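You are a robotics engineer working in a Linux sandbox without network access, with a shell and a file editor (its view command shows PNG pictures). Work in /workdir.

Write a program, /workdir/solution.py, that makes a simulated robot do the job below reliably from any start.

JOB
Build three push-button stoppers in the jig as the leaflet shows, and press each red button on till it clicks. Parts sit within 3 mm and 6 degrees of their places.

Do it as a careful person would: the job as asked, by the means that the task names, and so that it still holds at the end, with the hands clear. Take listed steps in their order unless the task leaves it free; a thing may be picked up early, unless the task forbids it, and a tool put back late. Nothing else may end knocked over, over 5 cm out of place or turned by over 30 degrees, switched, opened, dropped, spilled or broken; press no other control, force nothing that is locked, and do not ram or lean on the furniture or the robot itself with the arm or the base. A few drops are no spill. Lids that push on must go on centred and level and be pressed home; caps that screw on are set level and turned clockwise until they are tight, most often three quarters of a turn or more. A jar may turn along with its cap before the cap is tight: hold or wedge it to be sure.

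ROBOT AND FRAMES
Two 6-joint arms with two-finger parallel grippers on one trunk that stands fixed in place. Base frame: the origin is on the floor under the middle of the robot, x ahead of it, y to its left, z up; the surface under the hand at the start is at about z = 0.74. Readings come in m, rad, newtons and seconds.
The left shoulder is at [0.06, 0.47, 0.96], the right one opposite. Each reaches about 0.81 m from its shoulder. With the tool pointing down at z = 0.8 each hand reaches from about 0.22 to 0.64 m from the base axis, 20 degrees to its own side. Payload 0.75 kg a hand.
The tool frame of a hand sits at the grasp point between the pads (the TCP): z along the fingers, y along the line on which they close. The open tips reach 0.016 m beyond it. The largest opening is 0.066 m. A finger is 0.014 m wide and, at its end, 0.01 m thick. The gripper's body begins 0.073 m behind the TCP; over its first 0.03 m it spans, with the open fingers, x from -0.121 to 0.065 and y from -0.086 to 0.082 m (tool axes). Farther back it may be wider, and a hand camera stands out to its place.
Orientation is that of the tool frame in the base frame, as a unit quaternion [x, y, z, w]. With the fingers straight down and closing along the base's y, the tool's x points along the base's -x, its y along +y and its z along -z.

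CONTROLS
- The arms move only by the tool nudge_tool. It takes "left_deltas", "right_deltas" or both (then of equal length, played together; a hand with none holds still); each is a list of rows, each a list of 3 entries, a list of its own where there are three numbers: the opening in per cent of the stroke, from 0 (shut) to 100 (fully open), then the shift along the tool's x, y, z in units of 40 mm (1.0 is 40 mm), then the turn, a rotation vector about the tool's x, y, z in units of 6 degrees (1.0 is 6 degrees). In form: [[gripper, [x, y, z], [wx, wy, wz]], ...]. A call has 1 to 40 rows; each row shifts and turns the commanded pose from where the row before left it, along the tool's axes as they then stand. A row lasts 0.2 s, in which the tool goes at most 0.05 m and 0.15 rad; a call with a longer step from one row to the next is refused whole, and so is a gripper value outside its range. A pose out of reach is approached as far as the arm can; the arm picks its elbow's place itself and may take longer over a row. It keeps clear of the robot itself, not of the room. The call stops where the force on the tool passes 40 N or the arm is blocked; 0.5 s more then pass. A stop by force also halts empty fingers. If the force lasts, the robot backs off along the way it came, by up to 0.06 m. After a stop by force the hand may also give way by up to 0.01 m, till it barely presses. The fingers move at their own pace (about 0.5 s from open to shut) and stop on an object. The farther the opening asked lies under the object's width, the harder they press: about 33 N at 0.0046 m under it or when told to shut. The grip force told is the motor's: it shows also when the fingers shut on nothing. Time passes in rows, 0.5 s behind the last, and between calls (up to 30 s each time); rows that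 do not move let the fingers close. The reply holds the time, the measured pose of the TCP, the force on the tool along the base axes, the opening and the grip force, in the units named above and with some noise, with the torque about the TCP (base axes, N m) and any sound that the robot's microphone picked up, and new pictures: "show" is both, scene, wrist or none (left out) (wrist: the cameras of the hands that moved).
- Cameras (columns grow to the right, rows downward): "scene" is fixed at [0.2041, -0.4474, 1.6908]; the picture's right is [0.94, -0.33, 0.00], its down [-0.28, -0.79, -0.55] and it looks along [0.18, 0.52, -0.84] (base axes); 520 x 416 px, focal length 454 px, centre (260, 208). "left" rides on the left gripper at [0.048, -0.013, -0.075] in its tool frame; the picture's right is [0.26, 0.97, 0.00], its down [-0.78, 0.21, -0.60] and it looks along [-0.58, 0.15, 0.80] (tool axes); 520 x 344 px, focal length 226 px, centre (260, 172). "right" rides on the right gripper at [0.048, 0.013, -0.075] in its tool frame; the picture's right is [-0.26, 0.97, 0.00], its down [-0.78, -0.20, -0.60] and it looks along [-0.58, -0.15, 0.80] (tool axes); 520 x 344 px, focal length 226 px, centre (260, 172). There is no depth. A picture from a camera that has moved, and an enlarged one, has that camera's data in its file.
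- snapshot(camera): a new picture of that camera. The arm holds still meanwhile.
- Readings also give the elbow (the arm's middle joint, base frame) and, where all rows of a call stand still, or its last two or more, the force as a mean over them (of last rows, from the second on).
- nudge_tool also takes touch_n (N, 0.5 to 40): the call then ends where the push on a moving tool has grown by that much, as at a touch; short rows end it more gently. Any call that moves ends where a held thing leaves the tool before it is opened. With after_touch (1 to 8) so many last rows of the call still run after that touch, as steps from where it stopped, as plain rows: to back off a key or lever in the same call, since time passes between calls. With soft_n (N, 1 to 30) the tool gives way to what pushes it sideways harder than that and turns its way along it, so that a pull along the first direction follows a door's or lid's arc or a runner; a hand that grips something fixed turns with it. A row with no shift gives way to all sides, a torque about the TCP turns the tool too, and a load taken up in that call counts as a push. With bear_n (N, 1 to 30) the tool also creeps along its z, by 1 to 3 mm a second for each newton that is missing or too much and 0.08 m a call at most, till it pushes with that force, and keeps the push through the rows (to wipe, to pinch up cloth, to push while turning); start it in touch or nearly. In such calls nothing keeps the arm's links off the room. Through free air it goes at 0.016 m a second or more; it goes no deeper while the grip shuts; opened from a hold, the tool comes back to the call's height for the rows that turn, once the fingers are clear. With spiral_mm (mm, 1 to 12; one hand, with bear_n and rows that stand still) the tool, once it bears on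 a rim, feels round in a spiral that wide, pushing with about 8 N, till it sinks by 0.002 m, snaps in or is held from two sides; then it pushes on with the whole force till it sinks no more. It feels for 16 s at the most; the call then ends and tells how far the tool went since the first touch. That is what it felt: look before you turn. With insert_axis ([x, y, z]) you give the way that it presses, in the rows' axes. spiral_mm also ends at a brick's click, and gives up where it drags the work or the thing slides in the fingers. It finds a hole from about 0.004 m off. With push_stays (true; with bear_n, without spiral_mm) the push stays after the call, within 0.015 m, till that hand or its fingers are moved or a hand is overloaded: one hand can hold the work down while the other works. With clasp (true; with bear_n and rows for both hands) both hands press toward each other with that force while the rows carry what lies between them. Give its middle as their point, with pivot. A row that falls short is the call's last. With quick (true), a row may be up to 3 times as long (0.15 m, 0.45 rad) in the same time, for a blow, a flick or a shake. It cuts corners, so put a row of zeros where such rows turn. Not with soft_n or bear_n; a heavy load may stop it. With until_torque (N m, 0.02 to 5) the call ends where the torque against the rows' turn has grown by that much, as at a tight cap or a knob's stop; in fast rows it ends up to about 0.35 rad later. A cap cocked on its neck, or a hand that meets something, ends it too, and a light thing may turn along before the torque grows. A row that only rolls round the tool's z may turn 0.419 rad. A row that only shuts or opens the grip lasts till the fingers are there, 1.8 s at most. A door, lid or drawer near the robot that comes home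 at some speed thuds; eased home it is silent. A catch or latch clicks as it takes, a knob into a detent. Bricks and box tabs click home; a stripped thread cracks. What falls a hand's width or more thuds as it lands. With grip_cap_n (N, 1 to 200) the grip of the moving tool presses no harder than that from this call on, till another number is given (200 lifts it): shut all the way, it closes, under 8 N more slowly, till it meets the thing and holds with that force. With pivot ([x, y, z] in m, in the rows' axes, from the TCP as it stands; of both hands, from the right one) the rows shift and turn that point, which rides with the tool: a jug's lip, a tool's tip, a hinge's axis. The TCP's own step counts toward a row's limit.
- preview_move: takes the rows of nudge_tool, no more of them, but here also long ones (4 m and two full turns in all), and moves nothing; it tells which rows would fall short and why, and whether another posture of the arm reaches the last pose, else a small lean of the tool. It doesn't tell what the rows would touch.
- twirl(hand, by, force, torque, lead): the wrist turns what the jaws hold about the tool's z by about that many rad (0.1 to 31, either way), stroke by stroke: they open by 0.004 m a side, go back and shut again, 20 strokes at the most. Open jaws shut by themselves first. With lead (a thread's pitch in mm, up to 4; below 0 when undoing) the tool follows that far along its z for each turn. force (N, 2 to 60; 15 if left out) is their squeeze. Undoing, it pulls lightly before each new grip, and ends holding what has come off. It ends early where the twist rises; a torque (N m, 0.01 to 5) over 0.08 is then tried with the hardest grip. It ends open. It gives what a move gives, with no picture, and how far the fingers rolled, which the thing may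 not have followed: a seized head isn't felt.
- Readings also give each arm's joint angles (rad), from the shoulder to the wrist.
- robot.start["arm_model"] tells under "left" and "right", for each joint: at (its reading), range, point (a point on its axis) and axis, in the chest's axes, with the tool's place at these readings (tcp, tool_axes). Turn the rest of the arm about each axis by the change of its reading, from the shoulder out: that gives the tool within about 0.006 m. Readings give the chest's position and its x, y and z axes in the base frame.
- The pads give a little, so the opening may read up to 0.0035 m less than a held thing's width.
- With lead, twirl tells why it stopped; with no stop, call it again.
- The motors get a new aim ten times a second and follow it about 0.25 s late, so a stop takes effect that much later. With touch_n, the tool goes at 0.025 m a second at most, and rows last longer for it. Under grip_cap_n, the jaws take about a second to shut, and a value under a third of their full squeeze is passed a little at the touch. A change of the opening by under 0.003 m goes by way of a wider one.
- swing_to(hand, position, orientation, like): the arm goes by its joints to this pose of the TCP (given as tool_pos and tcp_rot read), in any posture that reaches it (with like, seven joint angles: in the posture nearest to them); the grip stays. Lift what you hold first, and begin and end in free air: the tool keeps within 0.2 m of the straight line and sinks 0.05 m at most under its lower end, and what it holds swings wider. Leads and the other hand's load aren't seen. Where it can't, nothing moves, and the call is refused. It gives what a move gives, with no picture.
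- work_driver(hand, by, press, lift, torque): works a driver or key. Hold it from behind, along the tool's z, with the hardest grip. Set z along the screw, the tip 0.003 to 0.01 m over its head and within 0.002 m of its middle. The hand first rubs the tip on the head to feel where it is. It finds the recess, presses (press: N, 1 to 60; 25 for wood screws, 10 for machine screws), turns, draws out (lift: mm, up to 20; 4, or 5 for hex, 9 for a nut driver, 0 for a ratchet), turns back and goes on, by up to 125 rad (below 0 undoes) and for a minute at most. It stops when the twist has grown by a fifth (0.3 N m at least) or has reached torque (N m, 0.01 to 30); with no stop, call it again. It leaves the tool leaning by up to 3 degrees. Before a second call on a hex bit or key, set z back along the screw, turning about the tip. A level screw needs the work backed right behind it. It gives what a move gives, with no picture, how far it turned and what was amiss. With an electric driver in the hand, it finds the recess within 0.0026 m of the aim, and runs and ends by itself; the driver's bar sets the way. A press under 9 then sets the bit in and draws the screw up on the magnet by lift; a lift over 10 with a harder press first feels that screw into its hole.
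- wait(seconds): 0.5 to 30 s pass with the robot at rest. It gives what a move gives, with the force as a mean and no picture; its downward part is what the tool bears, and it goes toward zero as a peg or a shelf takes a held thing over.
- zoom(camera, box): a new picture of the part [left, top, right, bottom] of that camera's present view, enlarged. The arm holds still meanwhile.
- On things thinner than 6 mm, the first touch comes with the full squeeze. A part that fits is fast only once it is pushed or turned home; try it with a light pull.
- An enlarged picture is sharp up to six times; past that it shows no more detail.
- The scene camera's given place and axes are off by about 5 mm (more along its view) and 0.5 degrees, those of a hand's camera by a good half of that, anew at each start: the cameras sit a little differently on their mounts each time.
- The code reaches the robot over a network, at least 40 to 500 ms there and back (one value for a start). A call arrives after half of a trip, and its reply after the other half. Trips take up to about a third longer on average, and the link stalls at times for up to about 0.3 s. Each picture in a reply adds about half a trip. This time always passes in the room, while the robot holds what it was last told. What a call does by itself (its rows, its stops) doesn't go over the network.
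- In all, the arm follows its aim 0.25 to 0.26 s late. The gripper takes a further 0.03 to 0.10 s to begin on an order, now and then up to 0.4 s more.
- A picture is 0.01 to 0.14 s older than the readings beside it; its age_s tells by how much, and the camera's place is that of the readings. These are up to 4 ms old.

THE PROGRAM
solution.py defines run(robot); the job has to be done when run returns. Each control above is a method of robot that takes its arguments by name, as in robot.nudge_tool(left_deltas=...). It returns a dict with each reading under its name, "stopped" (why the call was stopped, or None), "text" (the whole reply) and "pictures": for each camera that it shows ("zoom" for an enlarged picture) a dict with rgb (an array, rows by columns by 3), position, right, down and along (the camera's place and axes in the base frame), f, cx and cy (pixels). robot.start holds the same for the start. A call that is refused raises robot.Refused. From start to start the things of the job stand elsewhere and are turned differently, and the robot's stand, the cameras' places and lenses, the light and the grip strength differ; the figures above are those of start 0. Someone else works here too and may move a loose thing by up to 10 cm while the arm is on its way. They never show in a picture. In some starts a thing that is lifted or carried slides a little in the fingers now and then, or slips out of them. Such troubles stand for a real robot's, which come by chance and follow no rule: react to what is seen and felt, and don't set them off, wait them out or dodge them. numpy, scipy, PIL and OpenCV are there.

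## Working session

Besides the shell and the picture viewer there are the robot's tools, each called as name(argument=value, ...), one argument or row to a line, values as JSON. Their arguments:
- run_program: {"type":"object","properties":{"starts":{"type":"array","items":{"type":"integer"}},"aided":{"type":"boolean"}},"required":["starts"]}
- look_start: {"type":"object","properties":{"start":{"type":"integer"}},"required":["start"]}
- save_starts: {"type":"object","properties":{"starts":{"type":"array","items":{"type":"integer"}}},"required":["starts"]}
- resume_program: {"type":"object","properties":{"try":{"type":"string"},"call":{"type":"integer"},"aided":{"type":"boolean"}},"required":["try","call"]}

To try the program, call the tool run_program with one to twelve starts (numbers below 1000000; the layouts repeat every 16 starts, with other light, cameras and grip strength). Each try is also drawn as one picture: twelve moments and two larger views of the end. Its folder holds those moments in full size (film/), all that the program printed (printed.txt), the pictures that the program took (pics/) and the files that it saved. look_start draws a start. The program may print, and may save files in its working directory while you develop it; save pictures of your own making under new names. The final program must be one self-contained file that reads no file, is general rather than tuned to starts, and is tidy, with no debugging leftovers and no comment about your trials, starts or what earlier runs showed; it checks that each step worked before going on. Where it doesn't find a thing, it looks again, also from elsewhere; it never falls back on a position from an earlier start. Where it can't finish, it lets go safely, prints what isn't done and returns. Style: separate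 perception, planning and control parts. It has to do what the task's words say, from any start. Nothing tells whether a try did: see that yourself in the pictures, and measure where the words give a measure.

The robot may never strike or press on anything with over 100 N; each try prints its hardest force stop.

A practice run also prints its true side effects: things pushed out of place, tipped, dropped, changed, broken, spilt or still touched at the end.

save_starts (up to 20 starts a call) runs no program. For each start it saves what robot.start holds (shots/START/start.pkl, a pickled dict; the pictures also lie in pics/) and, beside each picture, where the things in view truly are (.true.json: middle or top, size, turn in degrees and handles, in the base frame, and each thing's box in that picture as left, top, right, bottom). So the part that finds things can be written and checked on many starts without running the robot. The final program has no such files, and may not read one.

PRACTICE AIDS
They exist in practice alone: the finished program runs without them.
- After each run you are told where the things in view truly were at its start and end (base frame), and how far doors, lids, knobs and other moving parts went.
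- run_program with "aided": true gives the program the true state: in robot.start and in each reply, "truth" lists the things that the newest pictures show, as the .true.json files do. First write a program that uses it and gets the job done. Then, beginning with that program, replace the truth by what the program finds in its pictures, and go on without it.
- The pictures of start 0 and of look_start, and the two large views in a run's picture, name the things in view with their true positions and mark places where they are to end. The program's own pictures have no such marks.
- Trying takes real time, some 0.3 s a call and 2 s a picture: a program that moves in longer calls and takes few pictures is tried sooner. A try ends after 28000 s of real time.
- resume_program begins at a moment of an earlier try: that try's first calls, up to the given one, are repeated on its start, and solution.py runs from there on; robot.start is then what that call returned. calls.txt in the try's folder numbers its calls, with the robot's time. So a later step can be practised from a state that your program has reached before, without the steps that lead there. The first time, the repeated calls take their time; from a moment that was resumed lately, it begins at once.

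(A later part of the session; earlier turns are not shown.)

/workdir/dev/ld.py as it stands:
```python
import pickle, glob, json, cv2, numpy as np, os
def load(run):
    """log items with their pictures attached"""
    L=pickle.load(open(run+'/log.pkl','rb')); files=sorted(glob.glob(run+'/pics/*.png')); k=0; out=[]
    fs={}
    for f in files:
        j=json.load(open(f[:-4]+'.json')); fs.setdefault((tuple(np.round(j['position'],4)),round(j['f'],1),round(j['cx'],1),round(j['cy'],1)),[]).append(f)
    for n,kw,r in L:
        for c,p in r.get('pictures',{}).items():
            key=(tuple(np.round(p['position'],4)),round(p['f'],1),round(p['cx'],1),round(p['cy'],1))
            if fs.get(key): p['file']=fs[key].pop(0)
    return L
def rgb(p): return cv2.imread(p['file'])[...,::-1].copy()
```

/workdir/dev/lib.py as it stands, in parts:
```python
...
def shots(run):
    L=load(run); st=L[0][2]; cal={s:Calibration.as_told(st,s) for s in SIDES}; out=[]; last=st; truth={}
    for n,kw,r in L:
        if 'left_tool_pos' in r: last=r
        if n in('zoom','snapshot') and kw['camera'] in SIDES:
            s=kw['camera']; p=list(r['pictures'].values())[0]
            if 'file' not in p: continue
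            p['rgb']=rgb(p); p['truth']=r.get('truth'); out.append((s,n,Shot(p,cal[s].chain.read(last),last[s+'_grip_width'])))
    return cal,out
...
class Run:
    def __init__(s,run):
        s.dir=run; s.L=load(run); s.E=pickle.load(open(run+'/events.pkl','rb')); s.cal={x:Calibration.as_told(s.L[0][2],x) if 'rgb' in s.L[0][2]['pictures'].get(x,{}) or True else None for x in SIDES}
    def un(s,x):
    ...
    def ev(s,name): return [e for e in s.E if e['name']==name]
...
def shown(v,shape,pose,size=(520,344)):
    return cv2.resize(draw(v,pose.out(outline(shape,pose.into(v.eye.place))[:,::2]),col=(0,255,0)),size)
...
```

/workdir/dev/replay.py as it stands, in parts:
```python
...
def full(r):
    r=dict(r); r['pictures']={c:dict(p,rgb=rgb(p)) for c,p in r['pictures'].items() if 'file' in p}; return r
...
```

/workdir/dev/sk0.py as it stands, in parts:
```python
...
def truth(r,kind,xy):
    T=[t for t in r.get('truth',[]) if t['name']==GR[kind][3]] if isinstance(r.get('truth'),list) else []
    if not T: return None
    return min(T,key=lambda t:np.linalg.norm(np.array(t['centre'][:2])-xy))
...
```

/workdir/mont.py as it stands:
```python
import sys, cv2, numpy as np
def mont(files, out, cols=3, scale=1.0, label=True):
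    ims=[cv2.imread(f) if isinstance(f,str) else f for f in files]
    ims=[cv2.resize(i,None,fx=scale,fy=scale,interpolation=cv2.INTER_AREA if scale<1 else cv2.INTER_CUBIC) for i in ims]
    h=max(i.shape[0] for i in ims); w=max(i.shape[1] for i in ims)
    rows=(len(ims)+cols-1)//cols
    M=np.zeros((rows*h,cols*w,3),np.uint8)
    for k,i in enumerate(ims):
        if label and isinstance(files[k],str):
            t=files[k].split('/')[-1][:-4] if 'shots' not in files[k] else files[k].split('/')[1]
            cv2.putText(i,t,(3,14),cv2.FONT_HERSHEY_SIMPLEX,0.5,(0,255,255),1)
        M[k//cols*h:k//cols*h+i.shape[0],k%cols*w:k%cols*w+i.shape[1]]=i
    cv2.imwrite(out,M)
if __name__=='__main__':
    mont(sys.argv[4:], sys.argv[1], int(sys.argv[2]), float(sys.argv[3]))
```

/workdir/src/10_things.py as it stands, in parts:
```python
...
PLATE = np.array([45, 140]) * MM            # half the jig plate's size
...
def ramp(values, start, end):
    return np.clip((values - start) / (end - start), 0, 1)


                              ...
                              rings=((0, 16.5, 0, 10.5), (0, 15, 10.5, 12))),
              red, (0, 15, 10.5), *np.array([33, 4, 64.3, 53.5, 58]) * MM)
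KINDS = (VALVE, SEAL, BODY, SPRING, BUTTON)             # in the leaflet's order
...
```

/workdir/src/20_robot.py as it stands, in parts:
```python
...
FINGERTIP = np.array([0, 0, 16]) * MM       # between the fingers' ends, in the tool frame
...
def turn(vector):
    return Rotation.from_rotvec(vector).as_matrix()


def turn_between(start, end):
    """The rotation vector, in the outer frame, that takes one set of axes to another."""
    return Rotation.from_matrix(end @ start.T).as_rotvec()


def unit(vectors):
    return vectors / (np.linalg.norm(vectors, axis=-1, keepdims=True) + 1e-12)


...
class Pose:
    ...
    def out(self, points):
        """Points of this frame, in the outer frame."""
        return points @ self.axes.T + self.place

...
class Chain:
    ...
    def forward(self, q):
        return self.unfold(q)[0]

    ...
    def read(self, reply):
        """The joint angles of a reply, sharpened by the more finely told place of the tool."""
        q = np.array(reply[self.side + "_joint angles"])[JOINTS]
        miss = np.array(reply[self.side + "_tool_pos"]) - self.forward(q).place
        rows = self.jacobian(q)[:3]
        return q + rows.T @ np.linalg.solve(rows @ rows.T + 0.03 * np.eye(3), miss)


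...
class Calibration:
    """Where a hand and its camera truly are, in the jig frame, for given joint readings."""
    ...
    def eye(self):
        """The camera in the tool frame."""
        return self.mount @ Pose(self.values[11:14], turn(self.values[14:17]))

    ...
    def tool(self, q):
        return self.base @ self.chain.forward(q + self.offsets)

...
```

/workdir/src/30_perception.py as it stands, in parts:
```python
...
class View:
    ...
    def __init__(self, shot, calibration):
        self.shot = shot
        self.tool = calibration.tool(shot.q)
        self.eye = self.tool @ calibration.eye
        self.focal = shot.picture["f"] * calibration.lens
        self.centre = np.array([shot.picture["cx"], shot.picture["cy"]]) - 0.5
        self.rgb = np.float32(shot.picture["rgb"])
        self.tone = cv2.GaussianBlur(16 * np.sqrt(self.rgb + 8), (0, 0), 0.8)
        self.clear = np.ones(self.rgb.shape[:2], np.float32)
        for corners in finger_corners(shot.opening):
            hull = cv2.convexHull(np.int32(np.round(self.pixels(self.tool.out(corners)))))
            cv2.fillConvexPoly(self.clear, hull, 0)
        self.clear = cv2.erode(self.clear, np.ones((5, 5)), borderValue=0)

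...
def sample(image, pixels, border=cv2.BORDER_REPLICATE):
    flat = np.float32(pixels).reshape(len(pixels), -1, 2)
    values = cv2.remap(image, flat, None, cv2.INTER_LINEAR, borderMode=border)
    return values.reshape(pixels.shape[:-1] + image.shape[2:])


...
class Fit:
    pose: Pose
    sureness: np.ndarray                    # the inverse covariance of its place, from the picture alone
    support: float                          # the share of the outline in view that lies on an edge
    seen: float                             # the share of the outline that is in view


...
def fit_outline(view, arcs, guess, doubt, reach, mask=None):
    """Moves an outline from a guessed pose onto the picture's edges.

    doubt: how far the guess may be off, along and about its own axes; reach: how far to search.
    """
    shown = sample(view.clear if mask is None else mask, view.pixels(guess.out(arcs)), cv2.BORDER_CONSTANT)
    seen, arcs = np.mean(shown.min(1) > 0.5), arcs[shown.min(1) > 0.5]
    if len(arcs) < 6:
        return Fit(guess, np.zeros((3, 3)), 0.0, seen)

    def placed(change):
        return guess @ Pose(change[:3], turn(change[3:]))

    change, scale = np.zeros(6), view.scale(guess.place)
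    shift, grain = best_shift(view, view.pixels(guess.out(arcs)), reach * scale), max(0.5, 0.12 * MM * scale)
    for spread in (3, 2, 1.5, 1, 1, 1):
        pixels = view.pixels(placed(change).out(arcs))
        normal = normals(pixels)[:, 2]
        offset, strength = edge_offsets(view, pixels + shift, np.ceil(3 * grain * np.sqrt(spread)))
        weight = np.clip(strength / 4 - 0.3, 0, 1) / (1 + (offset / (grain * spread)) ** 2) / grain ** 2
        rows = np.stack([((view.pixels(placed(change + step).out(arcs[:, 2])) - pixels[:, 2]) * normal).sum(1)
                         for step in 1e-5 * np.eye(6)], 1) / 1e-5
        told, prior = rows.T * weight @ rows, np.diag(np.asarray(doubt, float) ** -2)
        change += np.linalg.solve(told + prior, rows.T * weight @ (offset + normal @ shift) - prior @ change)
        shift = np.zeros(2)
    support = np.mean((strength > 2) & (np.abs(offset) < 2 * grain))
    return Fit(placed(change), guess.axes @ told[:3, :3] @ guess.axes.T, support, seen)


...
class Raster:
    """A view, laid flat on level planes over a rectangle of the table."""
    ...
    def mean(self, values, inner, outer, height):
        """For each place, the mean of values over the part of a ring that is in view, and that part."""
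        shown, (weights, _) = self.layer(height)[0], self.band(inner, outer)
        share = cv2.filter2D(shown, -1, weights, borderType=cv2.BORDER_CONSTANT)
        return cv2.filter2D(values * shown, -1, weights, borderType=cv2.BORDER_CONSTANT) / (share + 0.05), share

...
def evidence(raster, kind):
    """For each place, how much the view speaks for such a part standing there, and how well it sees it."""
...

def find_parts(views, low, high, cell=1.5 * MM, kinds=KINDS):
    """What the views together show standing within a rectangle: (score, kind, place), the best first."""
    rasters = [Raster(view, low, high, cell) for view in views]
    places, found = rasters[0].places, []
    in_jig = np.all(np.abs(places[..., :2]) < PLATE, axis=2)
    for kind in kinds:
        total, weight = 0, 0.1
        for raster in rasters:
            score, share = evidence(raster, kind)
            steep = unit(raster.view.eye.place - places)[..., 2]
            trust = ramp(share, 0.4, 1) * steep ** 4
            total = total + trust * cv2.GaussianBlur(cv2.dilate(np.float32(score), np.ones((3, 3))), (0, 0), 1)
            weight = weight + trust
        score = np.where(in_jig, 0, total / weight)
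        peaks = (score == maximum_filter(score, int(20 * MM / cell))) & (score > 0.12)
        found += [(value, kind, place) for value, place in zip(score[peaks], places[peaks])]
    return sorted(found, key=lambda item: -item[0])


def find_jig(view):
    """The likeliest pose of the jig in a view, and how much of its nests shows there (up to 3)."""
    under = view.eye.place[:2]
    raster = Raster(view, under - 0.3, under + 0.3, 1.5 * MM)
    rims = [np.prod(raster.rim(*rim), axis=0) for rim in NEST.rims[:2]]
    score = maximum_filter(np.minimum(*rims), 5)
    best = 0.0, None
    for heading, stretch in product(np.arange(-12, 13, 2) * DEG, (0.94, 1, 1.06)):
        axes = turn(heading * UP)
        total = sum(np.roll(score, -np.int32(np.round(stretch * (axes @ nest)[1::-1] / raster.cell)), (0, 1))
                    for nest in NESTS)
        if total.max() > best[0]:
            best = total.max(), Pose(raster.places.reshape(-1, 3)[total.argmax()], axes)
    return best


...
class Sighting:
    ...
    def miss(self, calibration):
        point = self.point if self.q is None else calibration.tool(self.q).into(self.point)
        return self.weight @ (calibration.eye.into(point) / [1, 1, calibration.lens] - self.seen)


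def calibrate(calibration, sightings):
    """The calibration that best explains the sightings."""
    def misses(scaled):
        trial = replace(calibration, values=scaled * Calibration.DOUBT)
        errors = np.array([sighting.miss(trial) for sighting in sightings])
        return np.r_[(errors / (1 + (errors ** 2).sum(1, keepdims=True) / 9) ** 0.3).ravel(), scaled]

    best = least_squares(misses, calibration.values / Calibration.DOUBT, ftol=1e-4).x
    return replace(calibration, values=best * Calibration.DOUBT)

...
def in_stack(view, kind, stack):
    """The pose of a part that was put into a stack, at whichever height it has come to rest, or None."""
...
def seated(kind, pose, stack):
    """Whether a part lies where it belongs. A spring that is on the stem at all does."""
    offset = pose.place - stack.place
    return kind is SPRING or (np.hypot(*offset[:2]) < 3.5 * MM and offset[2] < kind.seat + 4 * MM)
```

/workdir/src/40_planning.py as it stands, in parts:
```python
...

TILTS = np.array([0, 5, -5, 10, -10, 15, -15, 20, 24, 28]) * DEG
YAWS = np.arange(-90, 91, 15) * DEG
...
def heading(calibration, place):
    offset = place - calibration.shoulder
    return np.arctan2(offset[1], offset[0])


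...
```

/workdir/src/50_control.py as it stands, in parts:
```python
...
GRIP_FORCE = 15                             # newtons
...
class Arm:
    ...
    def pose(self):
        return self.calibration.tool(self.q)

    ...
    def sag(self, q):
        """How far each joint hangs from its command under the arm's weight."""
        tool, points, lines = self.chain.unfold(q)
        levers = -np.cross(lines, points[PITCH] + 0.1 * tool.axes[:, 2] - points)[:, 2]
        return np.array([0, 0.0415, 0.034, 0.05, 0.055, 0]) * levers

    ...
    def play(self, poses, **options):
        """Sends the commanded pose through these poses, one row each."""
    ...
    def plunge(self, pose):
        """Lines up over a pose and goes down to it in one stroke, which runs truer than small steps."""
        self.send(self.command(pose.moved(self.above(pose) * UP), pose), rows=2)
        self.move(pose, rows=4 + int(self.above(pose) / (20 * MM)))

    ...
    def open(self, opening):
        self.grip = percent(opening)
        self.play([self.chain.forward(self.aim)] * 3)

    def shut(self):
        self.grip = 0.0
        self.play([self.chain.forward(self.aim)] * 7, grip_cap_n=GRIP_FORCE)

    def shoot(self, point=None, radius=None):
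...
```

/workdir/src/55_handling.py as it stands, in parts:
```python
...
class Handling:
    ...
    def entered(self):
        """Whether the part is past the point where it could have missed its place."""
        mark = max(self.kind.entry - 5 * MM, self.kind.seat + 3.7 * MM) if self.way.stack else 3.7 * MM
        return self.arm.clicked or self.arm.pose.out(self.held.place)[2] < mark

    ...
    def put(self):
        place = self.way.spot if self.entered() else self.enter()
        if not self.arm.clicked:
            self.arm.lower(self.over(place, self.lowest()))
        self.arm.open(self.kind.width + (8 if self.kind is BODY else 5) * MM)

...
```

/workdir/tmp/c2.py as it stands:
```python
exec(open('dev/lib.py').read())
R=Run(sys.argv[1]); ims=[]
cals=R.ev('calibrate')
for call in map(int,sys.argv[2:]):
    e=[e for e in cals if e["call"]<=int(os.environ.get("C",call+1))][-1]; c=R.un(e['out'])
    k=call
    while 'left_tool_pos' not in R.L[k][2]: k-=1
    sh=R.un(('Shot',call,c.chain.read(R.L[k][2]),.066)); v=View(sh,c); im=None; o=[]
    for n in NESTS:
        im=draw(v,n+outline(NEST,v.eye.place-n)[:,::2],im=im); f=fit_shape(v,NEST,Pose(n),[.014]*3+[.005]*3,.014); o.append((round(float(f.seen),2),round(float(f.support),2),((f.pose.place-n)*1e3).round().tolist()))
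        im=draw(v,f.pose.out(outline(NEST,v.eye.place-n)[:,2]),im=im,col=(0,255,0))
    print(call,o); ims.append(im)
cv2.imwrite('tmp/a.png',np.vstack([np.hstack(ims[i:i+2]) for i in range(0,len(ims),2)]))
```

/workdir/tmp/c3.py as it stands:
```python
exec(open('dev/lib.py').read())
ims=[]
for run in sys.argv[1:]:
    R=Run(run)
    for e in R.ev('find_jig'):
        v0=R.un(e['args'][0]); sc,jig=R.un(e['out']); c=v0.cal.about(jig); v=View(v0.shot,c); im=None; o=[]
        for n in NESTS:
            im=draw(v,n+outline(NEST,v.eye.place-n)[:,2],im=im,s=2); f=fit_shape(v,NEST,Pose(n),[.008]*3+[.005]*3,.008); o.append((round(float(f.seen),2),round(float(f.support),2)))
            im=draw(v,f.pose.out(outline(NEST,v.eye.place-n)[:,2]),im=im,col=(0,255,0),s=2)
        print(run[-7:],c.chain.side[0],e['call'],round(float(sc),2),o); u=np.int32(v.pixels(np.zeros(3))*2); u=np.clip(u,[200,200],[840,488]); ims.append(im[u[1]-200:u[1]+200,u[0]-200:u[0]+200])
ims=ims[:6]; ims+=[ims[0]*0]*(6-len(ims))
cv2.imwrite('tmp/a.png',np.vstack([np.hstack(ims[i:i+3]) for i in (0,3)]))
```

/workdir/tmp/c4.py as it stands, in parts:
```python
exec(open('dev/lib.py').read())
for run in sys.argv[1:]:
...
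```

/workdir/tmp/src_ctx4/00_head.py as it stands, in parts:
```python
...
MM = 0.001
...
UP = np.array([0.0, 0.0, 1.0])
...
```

```bash
cd /workdir && python3 - <<'E'
def sub(f,a,b,n=1):
    s=open(f).read(); assert s.count(a)>=1,(f,a); open(f,'w').write(s.replace(a,b) if n==0 else s.replace(a,b,n))
def cut(f,a,b,new):
    s=open(f).read(); i=s.index(a); j=s.index(b,i) if b else len(s); open(f,'w').write(s[:i]+new+s[j:])
f='src/30_perception.py'
sub(f,'''        self.clear = np.ones(self.rgb''','''        brightest = np.percentile(self.rgb[::3, ::3], 99.7, axis=(0, 1))
        self.glare = cv2.erode(np.float32(np.all(self.rgb > 0.94 * brightest, axis=2)), np.ones((2, 2)))
        self.clear = np.ones(self.rgb''')
sub(f,'''    support = np.mean((strength > 2) & (np.abs(offset) < 2 * grain))
''','''    on_edge = (strength > 2) & (np.abs(offset) < 2 * grain)
    support = on_edge.sum() / max(np.sum(on_edge | (sample(view.glare, pixels).mean(1) < 0.6)), len(arcs) / 2)
''')
sub(f,"# the share of the outline in view that lies on an edge","# the share of it in view, glare aside, that lies on an edge")
sub(f,'''    def misses(scaled):
        trial = replace(calibration, values=scaled * Calibration.DOUBT)
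        errors = np.array([sighting.miss(trial) for sighting in sightings])
        return np.r_[(errors / (1 + (errors ** 2).sum(1, keepdims=True) / 9) ** 0.3).ravel(), scaled]

    best = least_squares(misses, calibration.values / Calibration.DOUBT, ftol=1e-4).x
''','''    start = calibration.values / Calibration.DOUBT
    expected = np.zeros_like(start)
    expected[[0, 1, 5]] = start[[0, 1, 5]]              # the jig may stand anywhere on the table

    def misses(scaled):
        trial = replace(calibration, values=scaled * Calibration.DOUBT)
        errors = np.array([sighting.miss(trial) for sighting in sightings])
        return np.r_[(errors / (1 + (errors ** 2).sum(1, keepdims=True) / 9) ** 0.3).ravel(), scaled - expected]

    best = least_squares(misses, start, ftol=1e-4).x
''')
cut(f,'def find_parts','def find_jig','''def find_parts(views, low, high, cell=1.5 * MM, kinds=KINDS):
    """What the views together show standing within a rectangle: (score, kind, place), the best first."""
    totals, weights, found = dict.fromkeys(kinds, 0), dict.fromkeys(kinds, 0.1), []
    for view in views:
        raster = Raster(view, low, high, cell)
        steep = unit(view.eye.place - raster.places)[..., 2]
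        for kind in kinds:
            score, share = evidence(raster, kind)
            trust = ramp(share, 0.4, 1) * steep ** 4
            totals[kind] += trust * cv2.GaussianBlur(cv2.dilate(np.float32(score), np.ones((3, 3))), (0, 0), 1)
            weights[kind] += trust
    for kind in kinds:
        score = np.where(np.all(np.abs(raster.places[..., :2]) < PLATE, axis=2), 0, totals[kind] / weights[kind])
        peaks = (score == maximum_filter(score, int(20 * MM / cell))) & (score > 0.12)
        found += [(value, kind, place) for value, place in zip(score[peaks], raster.places[peaks])]
    return sorted(found, key=lambda item: -item[0])


''')
E
python3 tmp/c3.py runs/027_start{11,12,14,15,18} runs/025_start{5,6,7};  C=39 python3 tmp/c2.py runs/027_start11 28 30 32 34 36 38
```

```text
start11 l 8 1.41 [(1.0, 0.57), (1.0, 0.73), (1.0, 0.62)]
start11 l 24 0.72 [(1.0, 0.52), (1.0, 0.53), (1.0, 0.09)]
start11 l 27 1.42 [(1.0, 0.65), (0.91, 0.63), (0.58, 0.71)]
start11 l 42 1.21 [(1.0, 0.6), (1.0, 0.6), (1.0, 0.74)]
start11 l 45 1.26 [(1.0, 0.7), (1.0, 0.59), (0.57, 0.67)]
start11 l 48 0.78 [(0.59, 0.53), (0.59, 0.52), (0.68, 0.09)]
start12 l 8 1.44 [(1.0, 0.71), (1.0, 0.68), (1.0, 0.6)]
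start12 r 24 1.84 [(1.0, 0.85), (1.0, 0.86), (1.0, 0.93)]
start14 l 8 1.66 [(1.0, 0.68), (1.0, 0.82), (0.58, 0.81)]
start14 r 24 1.0 [(1.0, 0.87), (1.0, 0.81), (1.0, 0.72)]
start14 r 27 0.67 [(1.0, 0.24), (1.0, 0.31), (1.0, 0.37)]
start14 r 30 1.66 [(1.0, 0.82), (1.0, 0.75), (1.0, 0.76)]
start15 l 8 1.5 [(1.0, 0.81), (1.0, 0.56), (1.0, 0.48)]
start15 r 24 1.67 [(1.0, 0.79), (1.0, 0.82), (1.0, 0.92)]
start18 l 8 1.27 [(0.3, 0.76), (0.78, 0.78), (0.8, 0.74)]
start18 l 11 0.77 [(1.0, 0.59), (1.0, 0.46), (1.0, 0.34)]
start18 l 14 1.51 [(1.0, 0.86), (1.0, 0.8), (0.41, 0.89)]
start18 r 30 1.08 [(1.0, 0.61), (1.0, 0.62), (1.0, 0.37)]
start18 r 33 1.12 [(1.0, 0.52), (1.0, 0.41), (1.0, 0.42)]
start18 r 36 1.71 [(1.0, 0.87), (1.0, 0.96), (1.0, 0.93)]
_start5 l 8 1.88 [(1.0, 0.69), (1.0, 0.81), (1.0, 0.81)]
_start5 r 24 1.36 [(1.0, 0.18), (1.0, 0.89), (1.0, 0.85)]
_start5 r 39 0.72 [(1.0, 0.16), (1.0, 0.22), (1.0, 0.19)]
_start5 r 42 2.16 [(1.0, 0.76), (1.0, 0.83), (1.0, 0.82)]
_start6 l 8 1.64 [(1.0, 0.54), (1.0, 0.59), (1.0, 0.45)]
_start6 l 24 1.47 [(1.0, 0.62), (1.0, 0.65), (1.0, 0.53)]
_start6 l 39 1.5 [(0.49, 0.55), (0.59, 0.87), (1.0, 0.78)]
_start6 r 55 1.83 [(1.0, 0.88), (1.0, 0.87), (1.0, 0.81)]
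_start7 l 8 0.95 [(1.0, 0.68), (1.0, 0.52), (1.0, 0.1)]
_start7 l 11 0.64 [(0.63, 0.23), (1.0, 0.23), (1.0, 0.41)]
_start7 l 14 1.67 [(1.0, 0.83), (1.0, 0.84), (1.0, 0.55)]
_start7 r 30 1.65 [(0.48, 0.62), (1.0, 0.76), (1.0, 0.71)]
28 [(0.48, 0.81, [0.0, 2.0, 3.0]), (0.47, 0.71, [5.0, -12.0, -17.0]), (1.0, 0.77, [-0.0, 0.0, 3.0])]
30 [(1.0, 0.79, [1.0, -4.0, -3.0]), (1.0, 0.71, [1.0, -1.0, -2.0]), (1.0, 0.8, [1.0, -0.0, -1.0])]
32 [(0.0, 0.0, [0.0, 0.0, 0.0]), (0.44, 0.81, [-0.0, 1.0, 1.0]), (1.0, 0.94, [0.0, -0.0, 1.0])]
34 [(0.61, 0.72, [4.0, -5.0, -5.0]), (1.0, 0.71, [1.0, 0.0, -1.0]), (0.57, 1.0, [0.0, 0.0, -0.0])]
36 [(0.27, 0.71, [3.0, 9.0, 7.0]), (0.79, 0.54, [-1.0, 6.0, -5.0]), (0.87, 1.0, [1.0, -0.0, -1.0])]
38 [(0.6, 0.82, [-0.0, 3.0, 3.0]), (1.0, 0.69, [0.0, 1.0, 0.0]), (1.0, 0.84, [0.0, -0.0, 0.0])]
```

```bash
cd /workdir && sed -i 's/15, -15, 20, 24, 28\])/15, -15, 20, 24, 28, 32, 36, 42, 48])/' src/40_planning.py && cat > tmp/e1.py <<'E'
exec(open('dev/lib.py').read())
for run in sys.argv[1:]:
    if not os.path.exists(run+'/events.pkl'): continue
    R=Run(run); print(run[5:],end=' ')
    for e in R.E:
        if e['name']=='carry_out':
            w=R.un(e['args'][0])[1]; sub=[x for x in R.E if e['call']<=x['call']<e['end']]; n=lambda k:sum(x['name']==k for x in sub); pecks=n('plunge')-n('grasp'); looks=n('in_stack')
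            odd=(f"p{pecks}" if pecks>1 else '')+('P'*n('press'))+('R'*n('reseat'))+('i' if looks>n('inspect') else '')+e.get('err','')[9:36]+('' if e.get('out',True) else 'UNCONF')
            print(f"{w.part.kind.name[:2]}{w.side[0].upper()}{round(np.degrees(np.arcsin(-w.put.axes[2,0]))) or ''}{'' if w.stack else '>'}"+(f"@{e['call']}[{odd}]" if odd else ''),end=' ')
    print()
E
cat > tmp/e6.py <<'E'
# plunge end errors (radial, tangential, z) as read
exec(open('dev/lib.py').read())
D={}
for run in sys.argv[1:]:
    if not os.path.exists(run+'/events.pkl'): continue
    R=Run(run)
    for o in R.E:
        if o['name'] in('grasp','enter'):
            w=R.un(o['args'][0])[1]
            for e in R.E:
                if e['name']=='plunge' and o['call']<=e['call']<o['end']:
                    a=e['args'][0]; c=replace(R.cal[a[1]],values=a[4]); P=R.un(e['args'][1]); r=R.L[e['end']-1][2]
                    if a[1]+'_tool_pos' not in r: continue
                    T=c.tool(c.chain.read(r)); d=T.out(FINGERTIP)-P.out(FINGERTIP); d=turn(-heading(c,P.place)*UP)@d*1e3
                    if d[2]<4: D.setdefault((o['name'],w.part.kind.name),[]).append(np.r_[d,np.linalg.norm((P.place-c.shoulder)[:2]),np.degrees(turn(-heading(c,P.place)*UP)@turn_between(P.axes,T.axes))])
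for k,v in D.items():
    v=np.array(v); print(k,len(v),'mean',v.mean(0)[[0,1,2,5]],'sd',v.std(0)[[0,1,2,5]],'max',abs(v).max(0)[:3])
pickle.dump(D,open('tmp/plunge.pkl','wb'))
E
python3 tmp/e1.py runs/027_*; python3 tmp/e6.py runs/027_*
```

```text
027_start11 
027_start12 vaL vaR5 vaL15 seL seL15 seL-5>@172[i] seR boR boL boL15 spR spR spR15 buR buR@351[P] buR5@378[P] 
027_start13 vaL vaL15 vaL>@111[i] vaR seL seR10 seR15 boR boR boL10 spR spR spR5 buR buR@353[P] buL 
027_start14 vaL vaL vaL seL@132[p3] seL seL boL boL boL5 spR10 spL20 spL24 buL buL5@348[p15ia button does not go into i] buL5@481[P] buL20@508[P] 
027_start15 vaL vaL15 vaL>@113[p2i] vaR seL seR seL15 boR boR boR10 spR spR spL28 buR buR buR15@382[P] 
027_start17 vaL vaL20 vaR24 seL seL15 seL>@173[i] seR boR boR boL spR spR-5 spR5@314[p3] buR buR buR5 
027_start18 vaL vaL vaL seL seL seL boR boL@220[a body is not where it was'] boL boL15 spR spR15 spL28 buL-5 buR-10 buR15 
027_start8 vaL vaL vaL10 seL seL seL15 boL boR15 boL28 spR spL 
027_start9 vaL5 vaR10 vaL20@109[R] seL5 seL20@161[p2] seL5>@187[i] seR boR@225[ithere is no body in the fin] boR boR boL10 spR spR spR28 buR buR buR20@428[P] 
('grasp', 'valve') 27 mean [-0.23 -0.04  0.02  0.01] sd [0.62 0.38 0.74 0.14] max [1.34 1.   1.77]
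('enter', 'valve') 27 mean [ 0.05  0.01  1.02 -0.06] sd [0.46 0.58 0.84 0.13] max [0.94 1.43 2.9 ]
('grasp', 'seal') 27 mean [ 0.15 -0.04  0.27 -0.02] sd [0.97 0.46 0.83 0.27] max [2.5  1.24 2.23]
('enter', 'seal') 27 mean [-0.09 -0.04  0.12 -0.  ] sd [0.57 0.54 0.75 0.13] max [1.56 1.62 1.83]
('grasp', 'body') 25 mean [-0.3   0.   -0.02 -0.03] sd [0.85 0.41 1.32 0.25] max [2.82 1.02 3.81]
('enter', 'body') 24 mean [ 0.12  0.08 -0.07  0.02] sd [0.64 0.41 0.68 0.15] max [1.22 0.87 1.91]
('grasp', 'spring') 23 mean [-0.06 -0.11  0.34 -0.01] sd [0.92 0.56 0.88 0.21] max [1.82 1.13 2.3 ]
('enter', 'spring') 25 mean [-0.09 -0.17  0.3  -0.03] sd [0.55 0.5  0.86 0.14] max [1.45 1.15 2.35]
('grasp', 'button') 22 mean [ 0.02 -0.    0.24 -0.03] sd [1.16 0.42 1.18 0.33] max [2.3  1.44 2.63]
('enter', 'button') 17 mean [ 0.45  0.15  2.88 -0.15] sd [0.85 0.44 1.67 0.19] max [1.7  0.98 3.96]
```

```bash
cd /workdir && cat > tmp/e7.py <<'E'
# enter attempts: read foot height, lateral error, truth
exec(open('dev/lib.py').read())
kinds=sys.argv[1].split(',')
for run in sys.argv[2:]:
    if not os.path.exists(run+'/events.pkl'): continue
    R=Run(run)
    for o in R.ev('enter'):
        w=R.un(o['args'][0])[1]; k=w.part.kind
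        if k.name not in kinds: continue
        held=R.un(o['args'][0])[2]; s=''
        for e in R.E:
            if not o['call']<=e['call']<o['end']: continue
            if e['name']=='in_hand':
                f=R.un(e['out']); held=f.pose if f.support>.45 else held; v=R.un(e['args'][0]); p=v.tool.out(held.place); T=R.truth(v.shot.picture['call'],k)
                t=min(T,key=lambda t:np.linalg.norm(t[0]-p)) if T else None
                s+=f" |h s{f.support:.2f} z{p[2]*1e3:.1f}"+(f" err{((p-t[0])*1e3).round(1)} t{t[1]:.0f}" if t else '')
            if e['name']=='plunge':
                a=e['args'][0]; c=replace(R.cal[a[1]],values=a[4]); r=R.L[e['end']-1][2]; T=c.tool(c.chain.read(r)); p=T.out(held.place)
                s+=f" >{((p-w.spot*[1,1,0])*1e3).round(1)} tips{T.out(FINGERTIP)[2]*1e3:.1f} {r.get('heard') or ''}"+('\n     ' if len(sys.argv)==3 else '')
        print(run[-7:],o['call'],k.name[:2],w.side[0],round(np.degrees(np.arcsin(-w.put.axes[2,0]))),s)
E
python3 tmp/e7.py button runs/027_start14 | cut -c1-170;  python3 tmp/e7.py button runs/027_start{9,12,13,15,17,18} | cut -c1-200
```

```text
start14 338 bu l 0  |h s0.91 z90.3 err[-0.6 -0.3  1.3] t1 >[ 0.9 -0.7 58.3] tips61.8 snap
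     
start14 357 bu l 5  |h s0.93 z85.1 err[-0.8  0.5  0.1] t0 >[ 0.5  0.9 62. ] tips62.1 
      |h s0.97 z62.2 err[-0.2  0.   1.2] t1 |h s0.93 z85.2 err[-0.8  0.7  0.2] t0 >[ 0.6 -0.1 61.8] tips61.9 
      |h s0.97 z62.0 err[-0.1  0.   1. ] t1 |h s0.93 z86.5 err[-0.4  0.1 -0.5] t1 >[ 3.9 -1.1 65. ] tips65.0 
      |h s0.97 z65.0 err[-0.8  0.9  1. ] t1 |h s0.93 z85.6 err[-0.2 -0.1  0.6] t0 >[-0.6 -0.2 61.8] tips62.0 
      |h s0.97 z62.1 err[-0.5  0.1  1.1] t1 |h s0.97 z86.8 err[-1.   0.4  0.8] t0 >[ 2.   1.1 64.8] tips64.8 
      |h s0.93 z64.9 err[-0.7  0.2  0.9] t1 |h s0.93 z85.6 err[-1.   0.5  0.6] t0 >[ 1.7 -3.4 64.7] tips64.8 
      |h s0.93 z64.6 err[-0.1  0.8  0.6] t0 |h s0.93 z86.0 err[-0.7 -0.2  1. ] t1 >[ 4.1  1.1 64.8] tips64.9 
      |h s0.93 z65.0 err[-0.7  0.3  1. ] t0 |h s0.93 z85.4 err[-0.8  0.3  0.4] t1 >[-0.9 -3.9 65. ] tips65.0 
      |h s0.93 z65.0 err[-0.6  0.2  1. ] t0 |h s0.93 z85.7 err[-1.5 -0.1  0.7] t2 >[-1.6  1.  62.1] tips62.0 
      |h s0.97 z62.3 err[-0.3  0.2  1.3] t1 |h s0.93 z87.9 err[-0.8  0.   0.9] t1 >[ 3.8 -2.5 64.5] tips64.5 
      |h s0.93 z64.6 err[-1.   0.7  1.6] t2 |h s0.93 z85.0 err[-0.7  0.1  2. ] t3 >[ 1.7  1.8 64.8] tips64.6 
      |h s0.97 z64.8 err[-1.   0.9  0.8] t2 |h s0.93 z87.8 err[-0.6  0.3  0.8] t2 >[ 1.4 -4.7 64.7] tips64.6 
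     
start14 430 bu l 5  |h s0.97 z85.2 err[-1.4  0.5  0.2] t3 >[-0.8  1.5  4.5] tips4.5 
      |h s0.97 z4.6 err[-1.3  0.1  2.6] t3 |h s0.97 z86.0 err[-1.5  1.2  1. ] t3 >[ 0.5 -0.6  4.8] tips4.9 
      |h s0.97 z5.0 err[-1.1  1.   1. ] t3 |h s0.97 z86.2 err[-1.3  1.3  0.2] t3 >[1.6 1.  3. ] tips3.1 
     
start14 490 bu l 5  |h s0.93 z84.9 err[-0.9  0.3  0.9] t1 >[-0.1  0.2 59.8] tips62.0 
     
start14 517 bu l 20  |h s0.96 z86.7 err[-0.3  0.1  0.7] t1 >[ 1.1 -0.  60.2] tips63.5 
     
_start9 399 bu r 0  |h s0.93 z86.9 err[-0.3 -0.1  0.9] t0 >[ 0.3  1.  58.2] tips61.5 snap
_start9 418 bu r 0  |h s0.90 z85.8 err[ 0.9 -0.6  0.8] t1 >[ 0.4  0.6 58. ] tips61.0 snap
_start9 437 bu r 20  |h s0.96 z88.9 err[ 0.1  0.2 -0.1] t0 >[ 1.   1.3 59.1] tips63.9 
start12 341 bu r 0  |h s0.97 z88.7 err[-0.4 -0.3  0.7] t1 >[ 1.   0.9 58.6] tips61.5 snap
start12 360 bu r 0  |h s0.94 z86.6 err[-0.  -0.8  0.6] t0 >[ 0.2 -0.3 59.9] tips61.6 
start12 387 bu r 5  |h s0.94 z86.3 err[-0.8 -0.1  0.3] t1 >[-0.4  0.3 59.5] tips61.7 
start13 343 bu r 0  |h s0.97 z87.8 err[-0.3 -0.6  0.8] t0 >[ 0.6  0.6 58.5] tips61.6 snap
start13 362 bu r 0  |h s0.97 z84.2 err[-0.3 -0.   0.2] t0 >[ 0.2  0.1 59. ] tips61.4 
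start13 390 bu l 0  |h s0.97 z85.6 err[-0.3  0.3  0.6] t1 >[ 0.4  0.3 58.6] tips62.2 snap
start15 353 bu r 0  |h s0.94 z86.7 err[-0.4 -0.6  0.7] t0 >[ 0.7  0.9 58.3] tips62.1 snap
start15 372 bu r 0  |h s0.90 z87.3 err[ 0.2 -0.8  0.3] t0 >[ 0.7  0.1 58.2] tips61.5 snap
start15 391 bu r 15  |h s1.00 z94.7 err[ 0.8 -0.5  0.7] t2 >[ 1.2  0.8 61.4] tips63.2 
start17 354 bu r 0  |h s0.88 z86.3 err[-0.7 -0.7  1.3] t0 >[ 0.9  0.3 59. ] tips61.3 
start17 374 bu r 0  |h s0.88 z87.6 err[-1.2 -0.2  1.6] t1 >[ 1.   0.1 58.5] tips62.5 snap
start17 393 bu r 5  |h s0.94 z86.2 err[-0.8 -0.2  1.2] t1 >[ 1.1  0.8 59.6] tips62.6 
start18 366 bu l -5  |h s0.97 z85.0 err[ 0.7 -0.2  1. ] t0 >[ 1.1 -1.  58.1] tips62.6 snap
start18 386 bu r -10  |h s0.94 z85.6 err[0.3 0.1 0.6] t0 >[ 0.6  0.4 58.8] tips63.1 snap
start18 406 bu r 15  |h s1.00 z86.0 err[-0.   0.1  1. ] t1 >[ 0.6  1.6 59. ] tips66.1 snap
```

```bash
cd /workdir && cat > tmp/e8.py <<'E'
# grasp heights: lowest finger corner over the table after the plunge / after shutting; and over the part's foot at each in-hand fit
exec(open('dev/lib.py').read())
kinds=sys.argv[1].split(',')
low=lambda T:min(T.out(FINGERTIP+[x,0,0])[2] for x in(-.005,.009))*1e3
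for run in sys.argv[2:]:
    if not os.path.exists(run+'/events.pkl'): continue
    R=Run(run)
    for o in R.ev('carry_out'):
        w=R.un(o['args'][0])[1]; k=w.part.kind
        if k.name not in kinds: continue
        s=''; n=0
        for e in R.E:
            if not o['call']<=e['call']<o['end']: continue
            if e['name']=='plunge' and not s:
                a=e['args'][0]; c=replace(R.cal[a[1]],values=a[4]); T=c.tool(c.chain.read(R.L[e['end']-1][2])); s+=f"r{np.linalg.norm((T.place-c.shoulder)[:2]):.2f} plunge {low(T):.1f}"
            if e['name']=='in_hand' and n<2:
                n+=1; f=R.un(e['out']); v=R.un(e['args'][0]); p=v.tool.out(f.pose.place); T=R.truth(v.shot.picture['call'],k); t=min(T,key=lambda t:np.linalg.norm(t[0]-p)) if T else (p*np.nan,0)
                s+=f" | tips {low(v.tool):.1f} foot {p[2]*1e3:.1f} true {t[0][2]*1e3:.1f} grip {low(v.tool)-p[2]*1e3:.1f} s{f.support:.2f}"
        print(run[-7:],o['call'],k.name[:2],w.side[0],round(np.degrees(np.arcsin(-w.put.axes[2,0]))),s)
E
python3 tmp/e8.py button runs/027_start{14,15,9,12,13,17,18}
```

```text
start14 329 bu l 0 r0.41 plunge 3.7 | tips 3.4 foot -0.0 true 0.0 grip 3.5 s0.94 | tips 93.7 foot 90.3 true 89.0 grip 3.4 s0.91
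start14 348 bu l 5 r0.58 plunge 2.1 | tips -0.4 foot 0.2 true 0.0 grip -0.6 s1.00 | tips 84.4 foot 85.1 true 85.0 grip -0.7 s0.93
start14 481 bu l 5 r0.58 plunge 3.5 | tips 1.3 foot -0.6 true 0.0 grip 1.8 s0.93 | tips 86.4 foot 84.9 true 84.0 grip 1.4 s0.93
start14 508 bu l 20 r0.65 plunge 4.3 | tips 0.9 foot 0.2 true 0.0 grip 0.6 s1.00 | tips 86.9 foot 86.7 true 86.0 grip 0.2 s0.96
start15 344 bu r 0 r0.37 plunge 4.9 | tips 4.1 foot 0.2 true 0.0 grip 3.9 s0.84 | tips 90.5 foot 86.7 true 86.0 grip 3.8 s0.94
start15 363 bu r 0 r0.42 plunge 5.4 | tips 4.2 foot 0.7 true 0.0 grip 3.5 s0.94 | tips 90.6 foot 87.3 true 87.0 grip 3.2 s0.90
start15 382 bu r 15 r0.63 plunge 4.6 | tips 0.3 foot 0.7 true 0.0 grip -0.4 s1.00 | tips 94.1 foot 94.7 true 94.0 grip -0.6 s1.00
_start9 390 bu r 0 r0.33 plunge 5.3 | tips 5.1 foot 1.5 true 0.0 grip 3.5 s0.94 | tips 90.2 foot 86.9 true 86.0 grip 3.3 s0.93
_start9 409 bu r 0 r0.36 plunge 5.4 | tips 5.0 foot 1.9 true 0.0 grip 3.1 s0.91 | tips 88.8 foot 85.8 true 85.0 grip 3.0 s0.90
_start9 428 bu r 20 r0.64 plunge 6.1 | tips 1.8 foot -0.3 true 0.0 grip 2.1 s1.00 | tips 90.6 foot 88.9 true 89.0 grip 1.7 s0.96
start12 332 bu r 0 r0.53 plunge 5.7 | tips 4.5 foot 1.7 true 0.0 grip 2.9 s0.91 | tips 91.5 foot 88.7 true 88.0 grip 2.8 s0.97
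start12 351 bu r 0 r0.45 plunge 3.3 | tips 3.0 foot 1.1 true 0.0 grip 1.8 s0.94 | tips 88.2 foot 86.6 true 86.0 grip 1.7 s0.94
start12 378 bu r 5 r0.57 plunge 2.7 | tips 3.0 foot 1.2 true 0.0 grip 1.8 s1.00 | tips 87.7 foot 86.3 true 86.0 grip 1.4 s0.94
start13 334 bu r 0 r0.42 plunge 4.8 | tips 4.0 foot 0.5 true 0.0 grip 3.5 s0.88 | tips 90.8 foot 87.8 true 87.0 grip 3.1 s0.97
start13 353 bu r 0 r0.56 plunge 3.8 | tips 2.2 foot 0.1 true 0.0 grip 2.1 s0.91 | tips 86.6 foot 84.2 true 84.0 grip 2.4 s0.97
start13 381 bu l 0 r0.50 plunge 4.2 | tips 3.8 foot 0.3 true 0.0 grip 3.5 s0.91 | tips 89.1 foot 85.6 true 85.0 grip 3.5 s0.97
start17 345 bu r 0 r0.32 plunge 3.2 | tips 2.7 foot -0.1 true 0.0 grip 2.8 s0.88 | tips 88.5 foot 86.3 true 85.0 grip 2.2 s0.88
start17 365 bu r 0 r0.34 plunge 6.1 | tips 4.9 foot 0.1 true 0.0 grip 4.8 s0.88 | tips 91.5 foot 87.6 true 86.0 grip 3.9 s0.88
start17 384 bu r 5 r0.43 plunge 4.5 | tips 3.1 foot 0.3 true 0.0 grip 2.8 s0.94 | tips 88.3 foot 86.2 true 85.0 grip 2.2 s0.94
start18 357 bu l -5 r0.44 plunge 5.7 | tips 5.1 foot 1.2 true 0.0 grip 3.9 s0.94 | tips 89.0 foot 85.0 true 84.0 grip 4.0 s0.97
start18 377 bu r -10 r0.26 plunge 3.5 | tips 2.5 foot -1.1 true 0.0 grip 3.5 s1.00 | tips 89.0 foot 85.6 true 85.0 grip 3.4 s0.94
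start18 396 bu r 15 r0.36 plunge 5.1 | tips 4.0 foot -1.1 true 0.0 grip 5.1 s0.97 | tips 90.7 foot 86.0 true 85.0 grip 4.8 s1.00
```

```bash
cd /workdir && python3 - <<'E'
def sub(f,a,b,n=1):
    s=open(f).read(); assert s.count(a)>=1,(f,a); open(f,'w').write(s.replace(a,b) if n==0 else s.replace(a,b,n))
sub('src/50_control.py','''        self.grip = 0.0
        self.play([self.chain.forward(self.aim)] * 7, grip_cap_n=GRIP_FORCE)
''','''        """Shuts the fingers, with the push against friction taken off so that the hand does not creep on."""
        self.grip, aim = 0.0, self.q - self.sag(self.q)
        self.play([self.chain.forward(aim)] * 7, grip_cap_n=GRIP_FORCE)
        self.aim = aim
''')
sub('src/10_things.py',"[33, 4, 64.3","[33, 4.8, 64.3")
sub('src/55_handling.py',"self.kind.seat + 3.7 * MM) if self.way.stack else 3.7 * MM","self.kind.seat + 4.5 * MM) if self.way.stack else 4.5 * MM")
E
cat > tmp/k2.py <<'E'
# in_stack re-evaluated with the current sources, against truth
exec(open('dev/lib.py').read())
D={}; ims=[]; cs=colour_share; last=[]
def colour_share(v,k,p): c=cs(v,k,p); last.append((c,p)); return c
fs=fit_shape; fits=[]
def fit_shape(*a): f=fs(*a); fits.append(f); return f
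for run in sys.argv[1:]:
    if not os.path.exists(run+'/events.pkl'): continue
    R=Run(run)
    for e in R.ev('in_stack'):
        v,k,st=R.un(e['args']); fits.clear(); p=in_stack(v,k,st); col,pp=last[-1]; f=[f for f in fits if f.pose is pp][0]; T=R.truth(v.shot.picture['call'],k); t=min(T,key=lambda t:np.linalg.norm(t[0]-st.nest)) if T else (np.full(3,np.nan),0)
        row=np.r_[f.support,col,(pp.place-st.place-k.seat*UP)*1e3,(t[0]-st.nest-k.seat*UP)*1e3,t[1]]; D.setdefault(k.name,[]).append(row)
        if p is None or not seated(k,p,st) or f.support<.6 or t[1]>3 or abs(row[4])>3:
            print(run[-7:],e['call'],k.name,row,p is not None and seated(k,p,st)); ims.append(shown(v,k.shape,pp,(390,258)))
for k,v in D.items(): v=np.array(v); print(k,len(v),'min',np.nanmin(v,0),'max',np.nanmax(v,0))
ims=ims[:9]
if ims: ims+=[ims[0]*0]*(-len(ims)%3); cv2.imwrite('tmp/a.png',np.vstack([np.hstack(ims[i:i+3]) for i in range(0,len(ims),3)]))
E
python3 tmp/k2.py runs/027_*
```

```text
start12 313 spring [ 1.27  0.99 -0.64 -0.68  3.36  0.    0.    0.    0.  ] True
start17 295 spring [ 1.4   0.99 -0.74 -0.89  3.21  0.    0.    0.    0.  ] True
start17 314 spring [ 1.36  0.99 -1.32 -1.1   7.08  0.    0.    0.    0.  ] True
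start17 345 spring [ 1.36  0.99  0.4  -1.08  3.63  1.    0.    0.    0.  ] True
_start9 128 valve [ 0.67  0.91  0.46 -0.96  4.58  0.    0.    0.4   0.  ] False
valve 25 min [ 0.65  0.61 -0.64 -1.   -1.37 -1.   -0.    0.4   0.  ] max [0.94 0.99 1.3  0.95 4.58 1.   1.   0.4  0.  ]
seal 24 min [ 0.76  0.88 -1.31 -1.49 -0.82 -1.   -1.   -0.4   0.  ] max [ 0.98  0.91  0.52  1.46  0.88  1.    1.   -0.4   0.  ]
body 24 min [ 0.7   0.83 -1.06 -1.04 -1.31 -1.   -1.   -0.2   0.  ] max [ 0.95  0.99  1.26  1.34  0.65  1.    1.   -0.2   0.  ]
spring 23 min [ 0.83  0.99 -1.32 -1.41 -1.29 -1.   -1.    0.    0.  ] max [1.45 0.99 0.84 1.53 7.08 1.   1.   0.   0.  ]
button 28 min [ 0.8   0.98 -1.51 -1.25  0.15 -1.   -1.   -1.    0.  ] max [1.   0.99 0.91 0.45 1.99 1.   1.   1.   1.  ]
```

View /workdir/tmp/a.png

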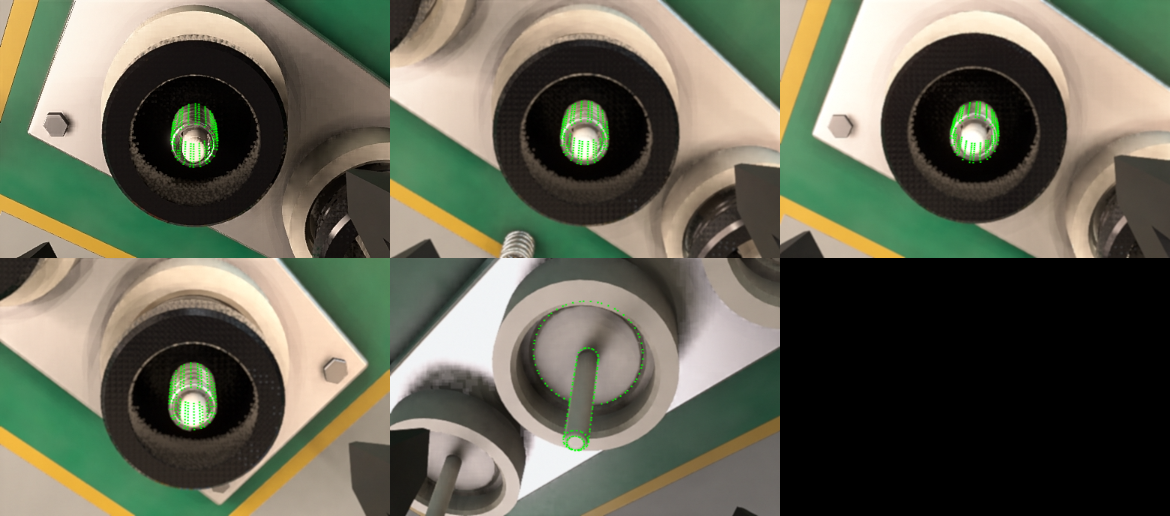

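```bash
cd /workdir && cat > tmp/e9.py <<'E'
# believed-minus-true foot at hover before the first stroke, and stack.place - nest, in tool axes (along pads, closing)
exec(open('dev/lib.py').read())
D={}
for run in sys.argv[1:]:
    if not os.path.exists(run+'/events.pkl'): continue
    R=Run(run)
    for o in R.ev('enter'):
        w=R.un(o['args'][0])[1]; k=w.part.kind
        if not w.stack: continue
        sub=[e for e in R.E if o['call']<=e['call']<o['end']]; H=[e for e in sub if e['name']=='in_hand']
        if not H: continue
        e=H[0]; n=sum(x['name']=='plunge' for x in sub); f=R.un(e['out']); v=R.un(e['args'][0]); p=v.tool.out((f.pose if f.support>.45 else R.un(e['args'][2])).place); T=R.truth(v.shot.picture['call'],k)
        if not T: continue
        t=min(T,key=lambda t:np.linalg.norm(t[0]-p))
        if np.linalg.norm(t[0]-p)>.02: continue
        y=v.tool.axes[:,1]; A=np.array([np.cross(y,UP),y,UP]); row=np.r_[A@(p-t[0])*1e3,(A@(p-t[0]-(w.stack.place-w.stack.nest)))[:2]*1e3,t[1],f.support]
        D.setdefault(k.name,[]).append(row)
        if n>1: print(run[-7:],o['call'],k.name,'pecks',n,row)
for k,v in D.items(): v=np.array(v); print(k,len(v),'mean',v.mean(0),'sd',v.std(0),'min s',v[:,-1].min().round(2),'max tilt',v[:,-2].max())
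E
python3 tmp/e9.py runs/027_*; python3 tmp/e7.py seal runs/027_start14 | head -8 | cut -c1-170; python3 tmp/e7.py spring runs/027_start17 | tail -5 | cut -c1-170
```

```text
start14 141 seal pecks 3 [-0.63  0.12  0.61 -0.57 -0.07  1.    1.  ]
start14 357 button pecks 12 [-0.95 -0.23  0.1  -1.08 -0.52  0.    0.93]
start17 323 spring pecks 3 [-1.97 -0.21  1.57 -2.01 -0.2   1.    1.19]
_start9 170 seal pecks 2 [ 0.13  0.26  0.46 -0.62  0.01  0.    0.92]
valve 24 mean [0.62 0.05 0.74 0.62 0.05 0.25 0.8 ] sd [0.77 0.55 0.64 0.77 0.55 0.43 0.08] min s 0.59 max tilt 1.0
seal 24 mean [-0.07  0.11  0.97 -0.02  0.    0.46  0.94] sd [0.57 0.39 0.35 0.62 0.38 0.5  0.04] min s 0.86 max tilt 1.0
body 24 mean [ 0.58 -0.16  0.5   0.56 -0.22  0.42  0.86] sd [0.57 0.51 0.47 0.53 0.62 0.49 0.04] min s 0.79 max tilt 1.0
spring 23 mean [ 0.13 -0.05  1.    0.12 -0.08  0.43  1.08] sd [1.21 0.37 1.61 1.28 0.43 0.58 0.14] min s 0.8 max tilt 2.0
button 22 mean [-0.36 -0.09  0.73 -0.37 -0.14  0.55  0.94] sd [0.44 0.46 0.41 0.42 0.45 0.58 0.03] min s 0.88 max tilt 2.0
start14 141 se l 0  |h s1.00 z85.6 err[-0.3  0.6  0.6] t1 >[ 2.7 -3.4 61.3] tips66.4 
      |h s0.42 z61.3 err[ 0.8 -0.3 10.3] t21 |h s0.49 z86.4 err[-1.2  0.1  8.4] t17 >[ 4.5 -5.6 69.2] tips72.7 
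      |h s0.49 z69.7 err[ 0.5 -1.4  8.7] t14 |h s0.47 z87.4 err[-1.1  0.   7.4] t13 >[ 1.3 -0.2 53.1] tips55.6 
     
start14 174 se l 0  |h s1.00 z84.2 err[0.1 0.3 0.2] t0 >[ 0.3 -0.  52.5] tips55.6 
     
start14 195 se l 0  |h s0.92 z85.9 err[-0.7  0.5  0.9] t1 >[-0.   0.5 52.4] tips56.6 
     
     
start17 323 sp r 5  |h s1.19 z86.6 err[-0.9 -1.8  1.6] t1 >[ 0.6 -0.6 61.3] tips67.9 
      |h s1.15 z60.9 err[0.6 0.4 0.9] t1 |h s0.89 z87.0 err[-0.7 -0.2  2. ] t1 >[ 0.4  0.  60. ] tips66.1 
      |h s1.24 z59.5 err[0.4 0.  1.5] t1 |h s1.37 z91.7 err[-0.2  0.6  0.7] t1 >[ 1.9 -0.3 58.2] tips65.2 
     
```

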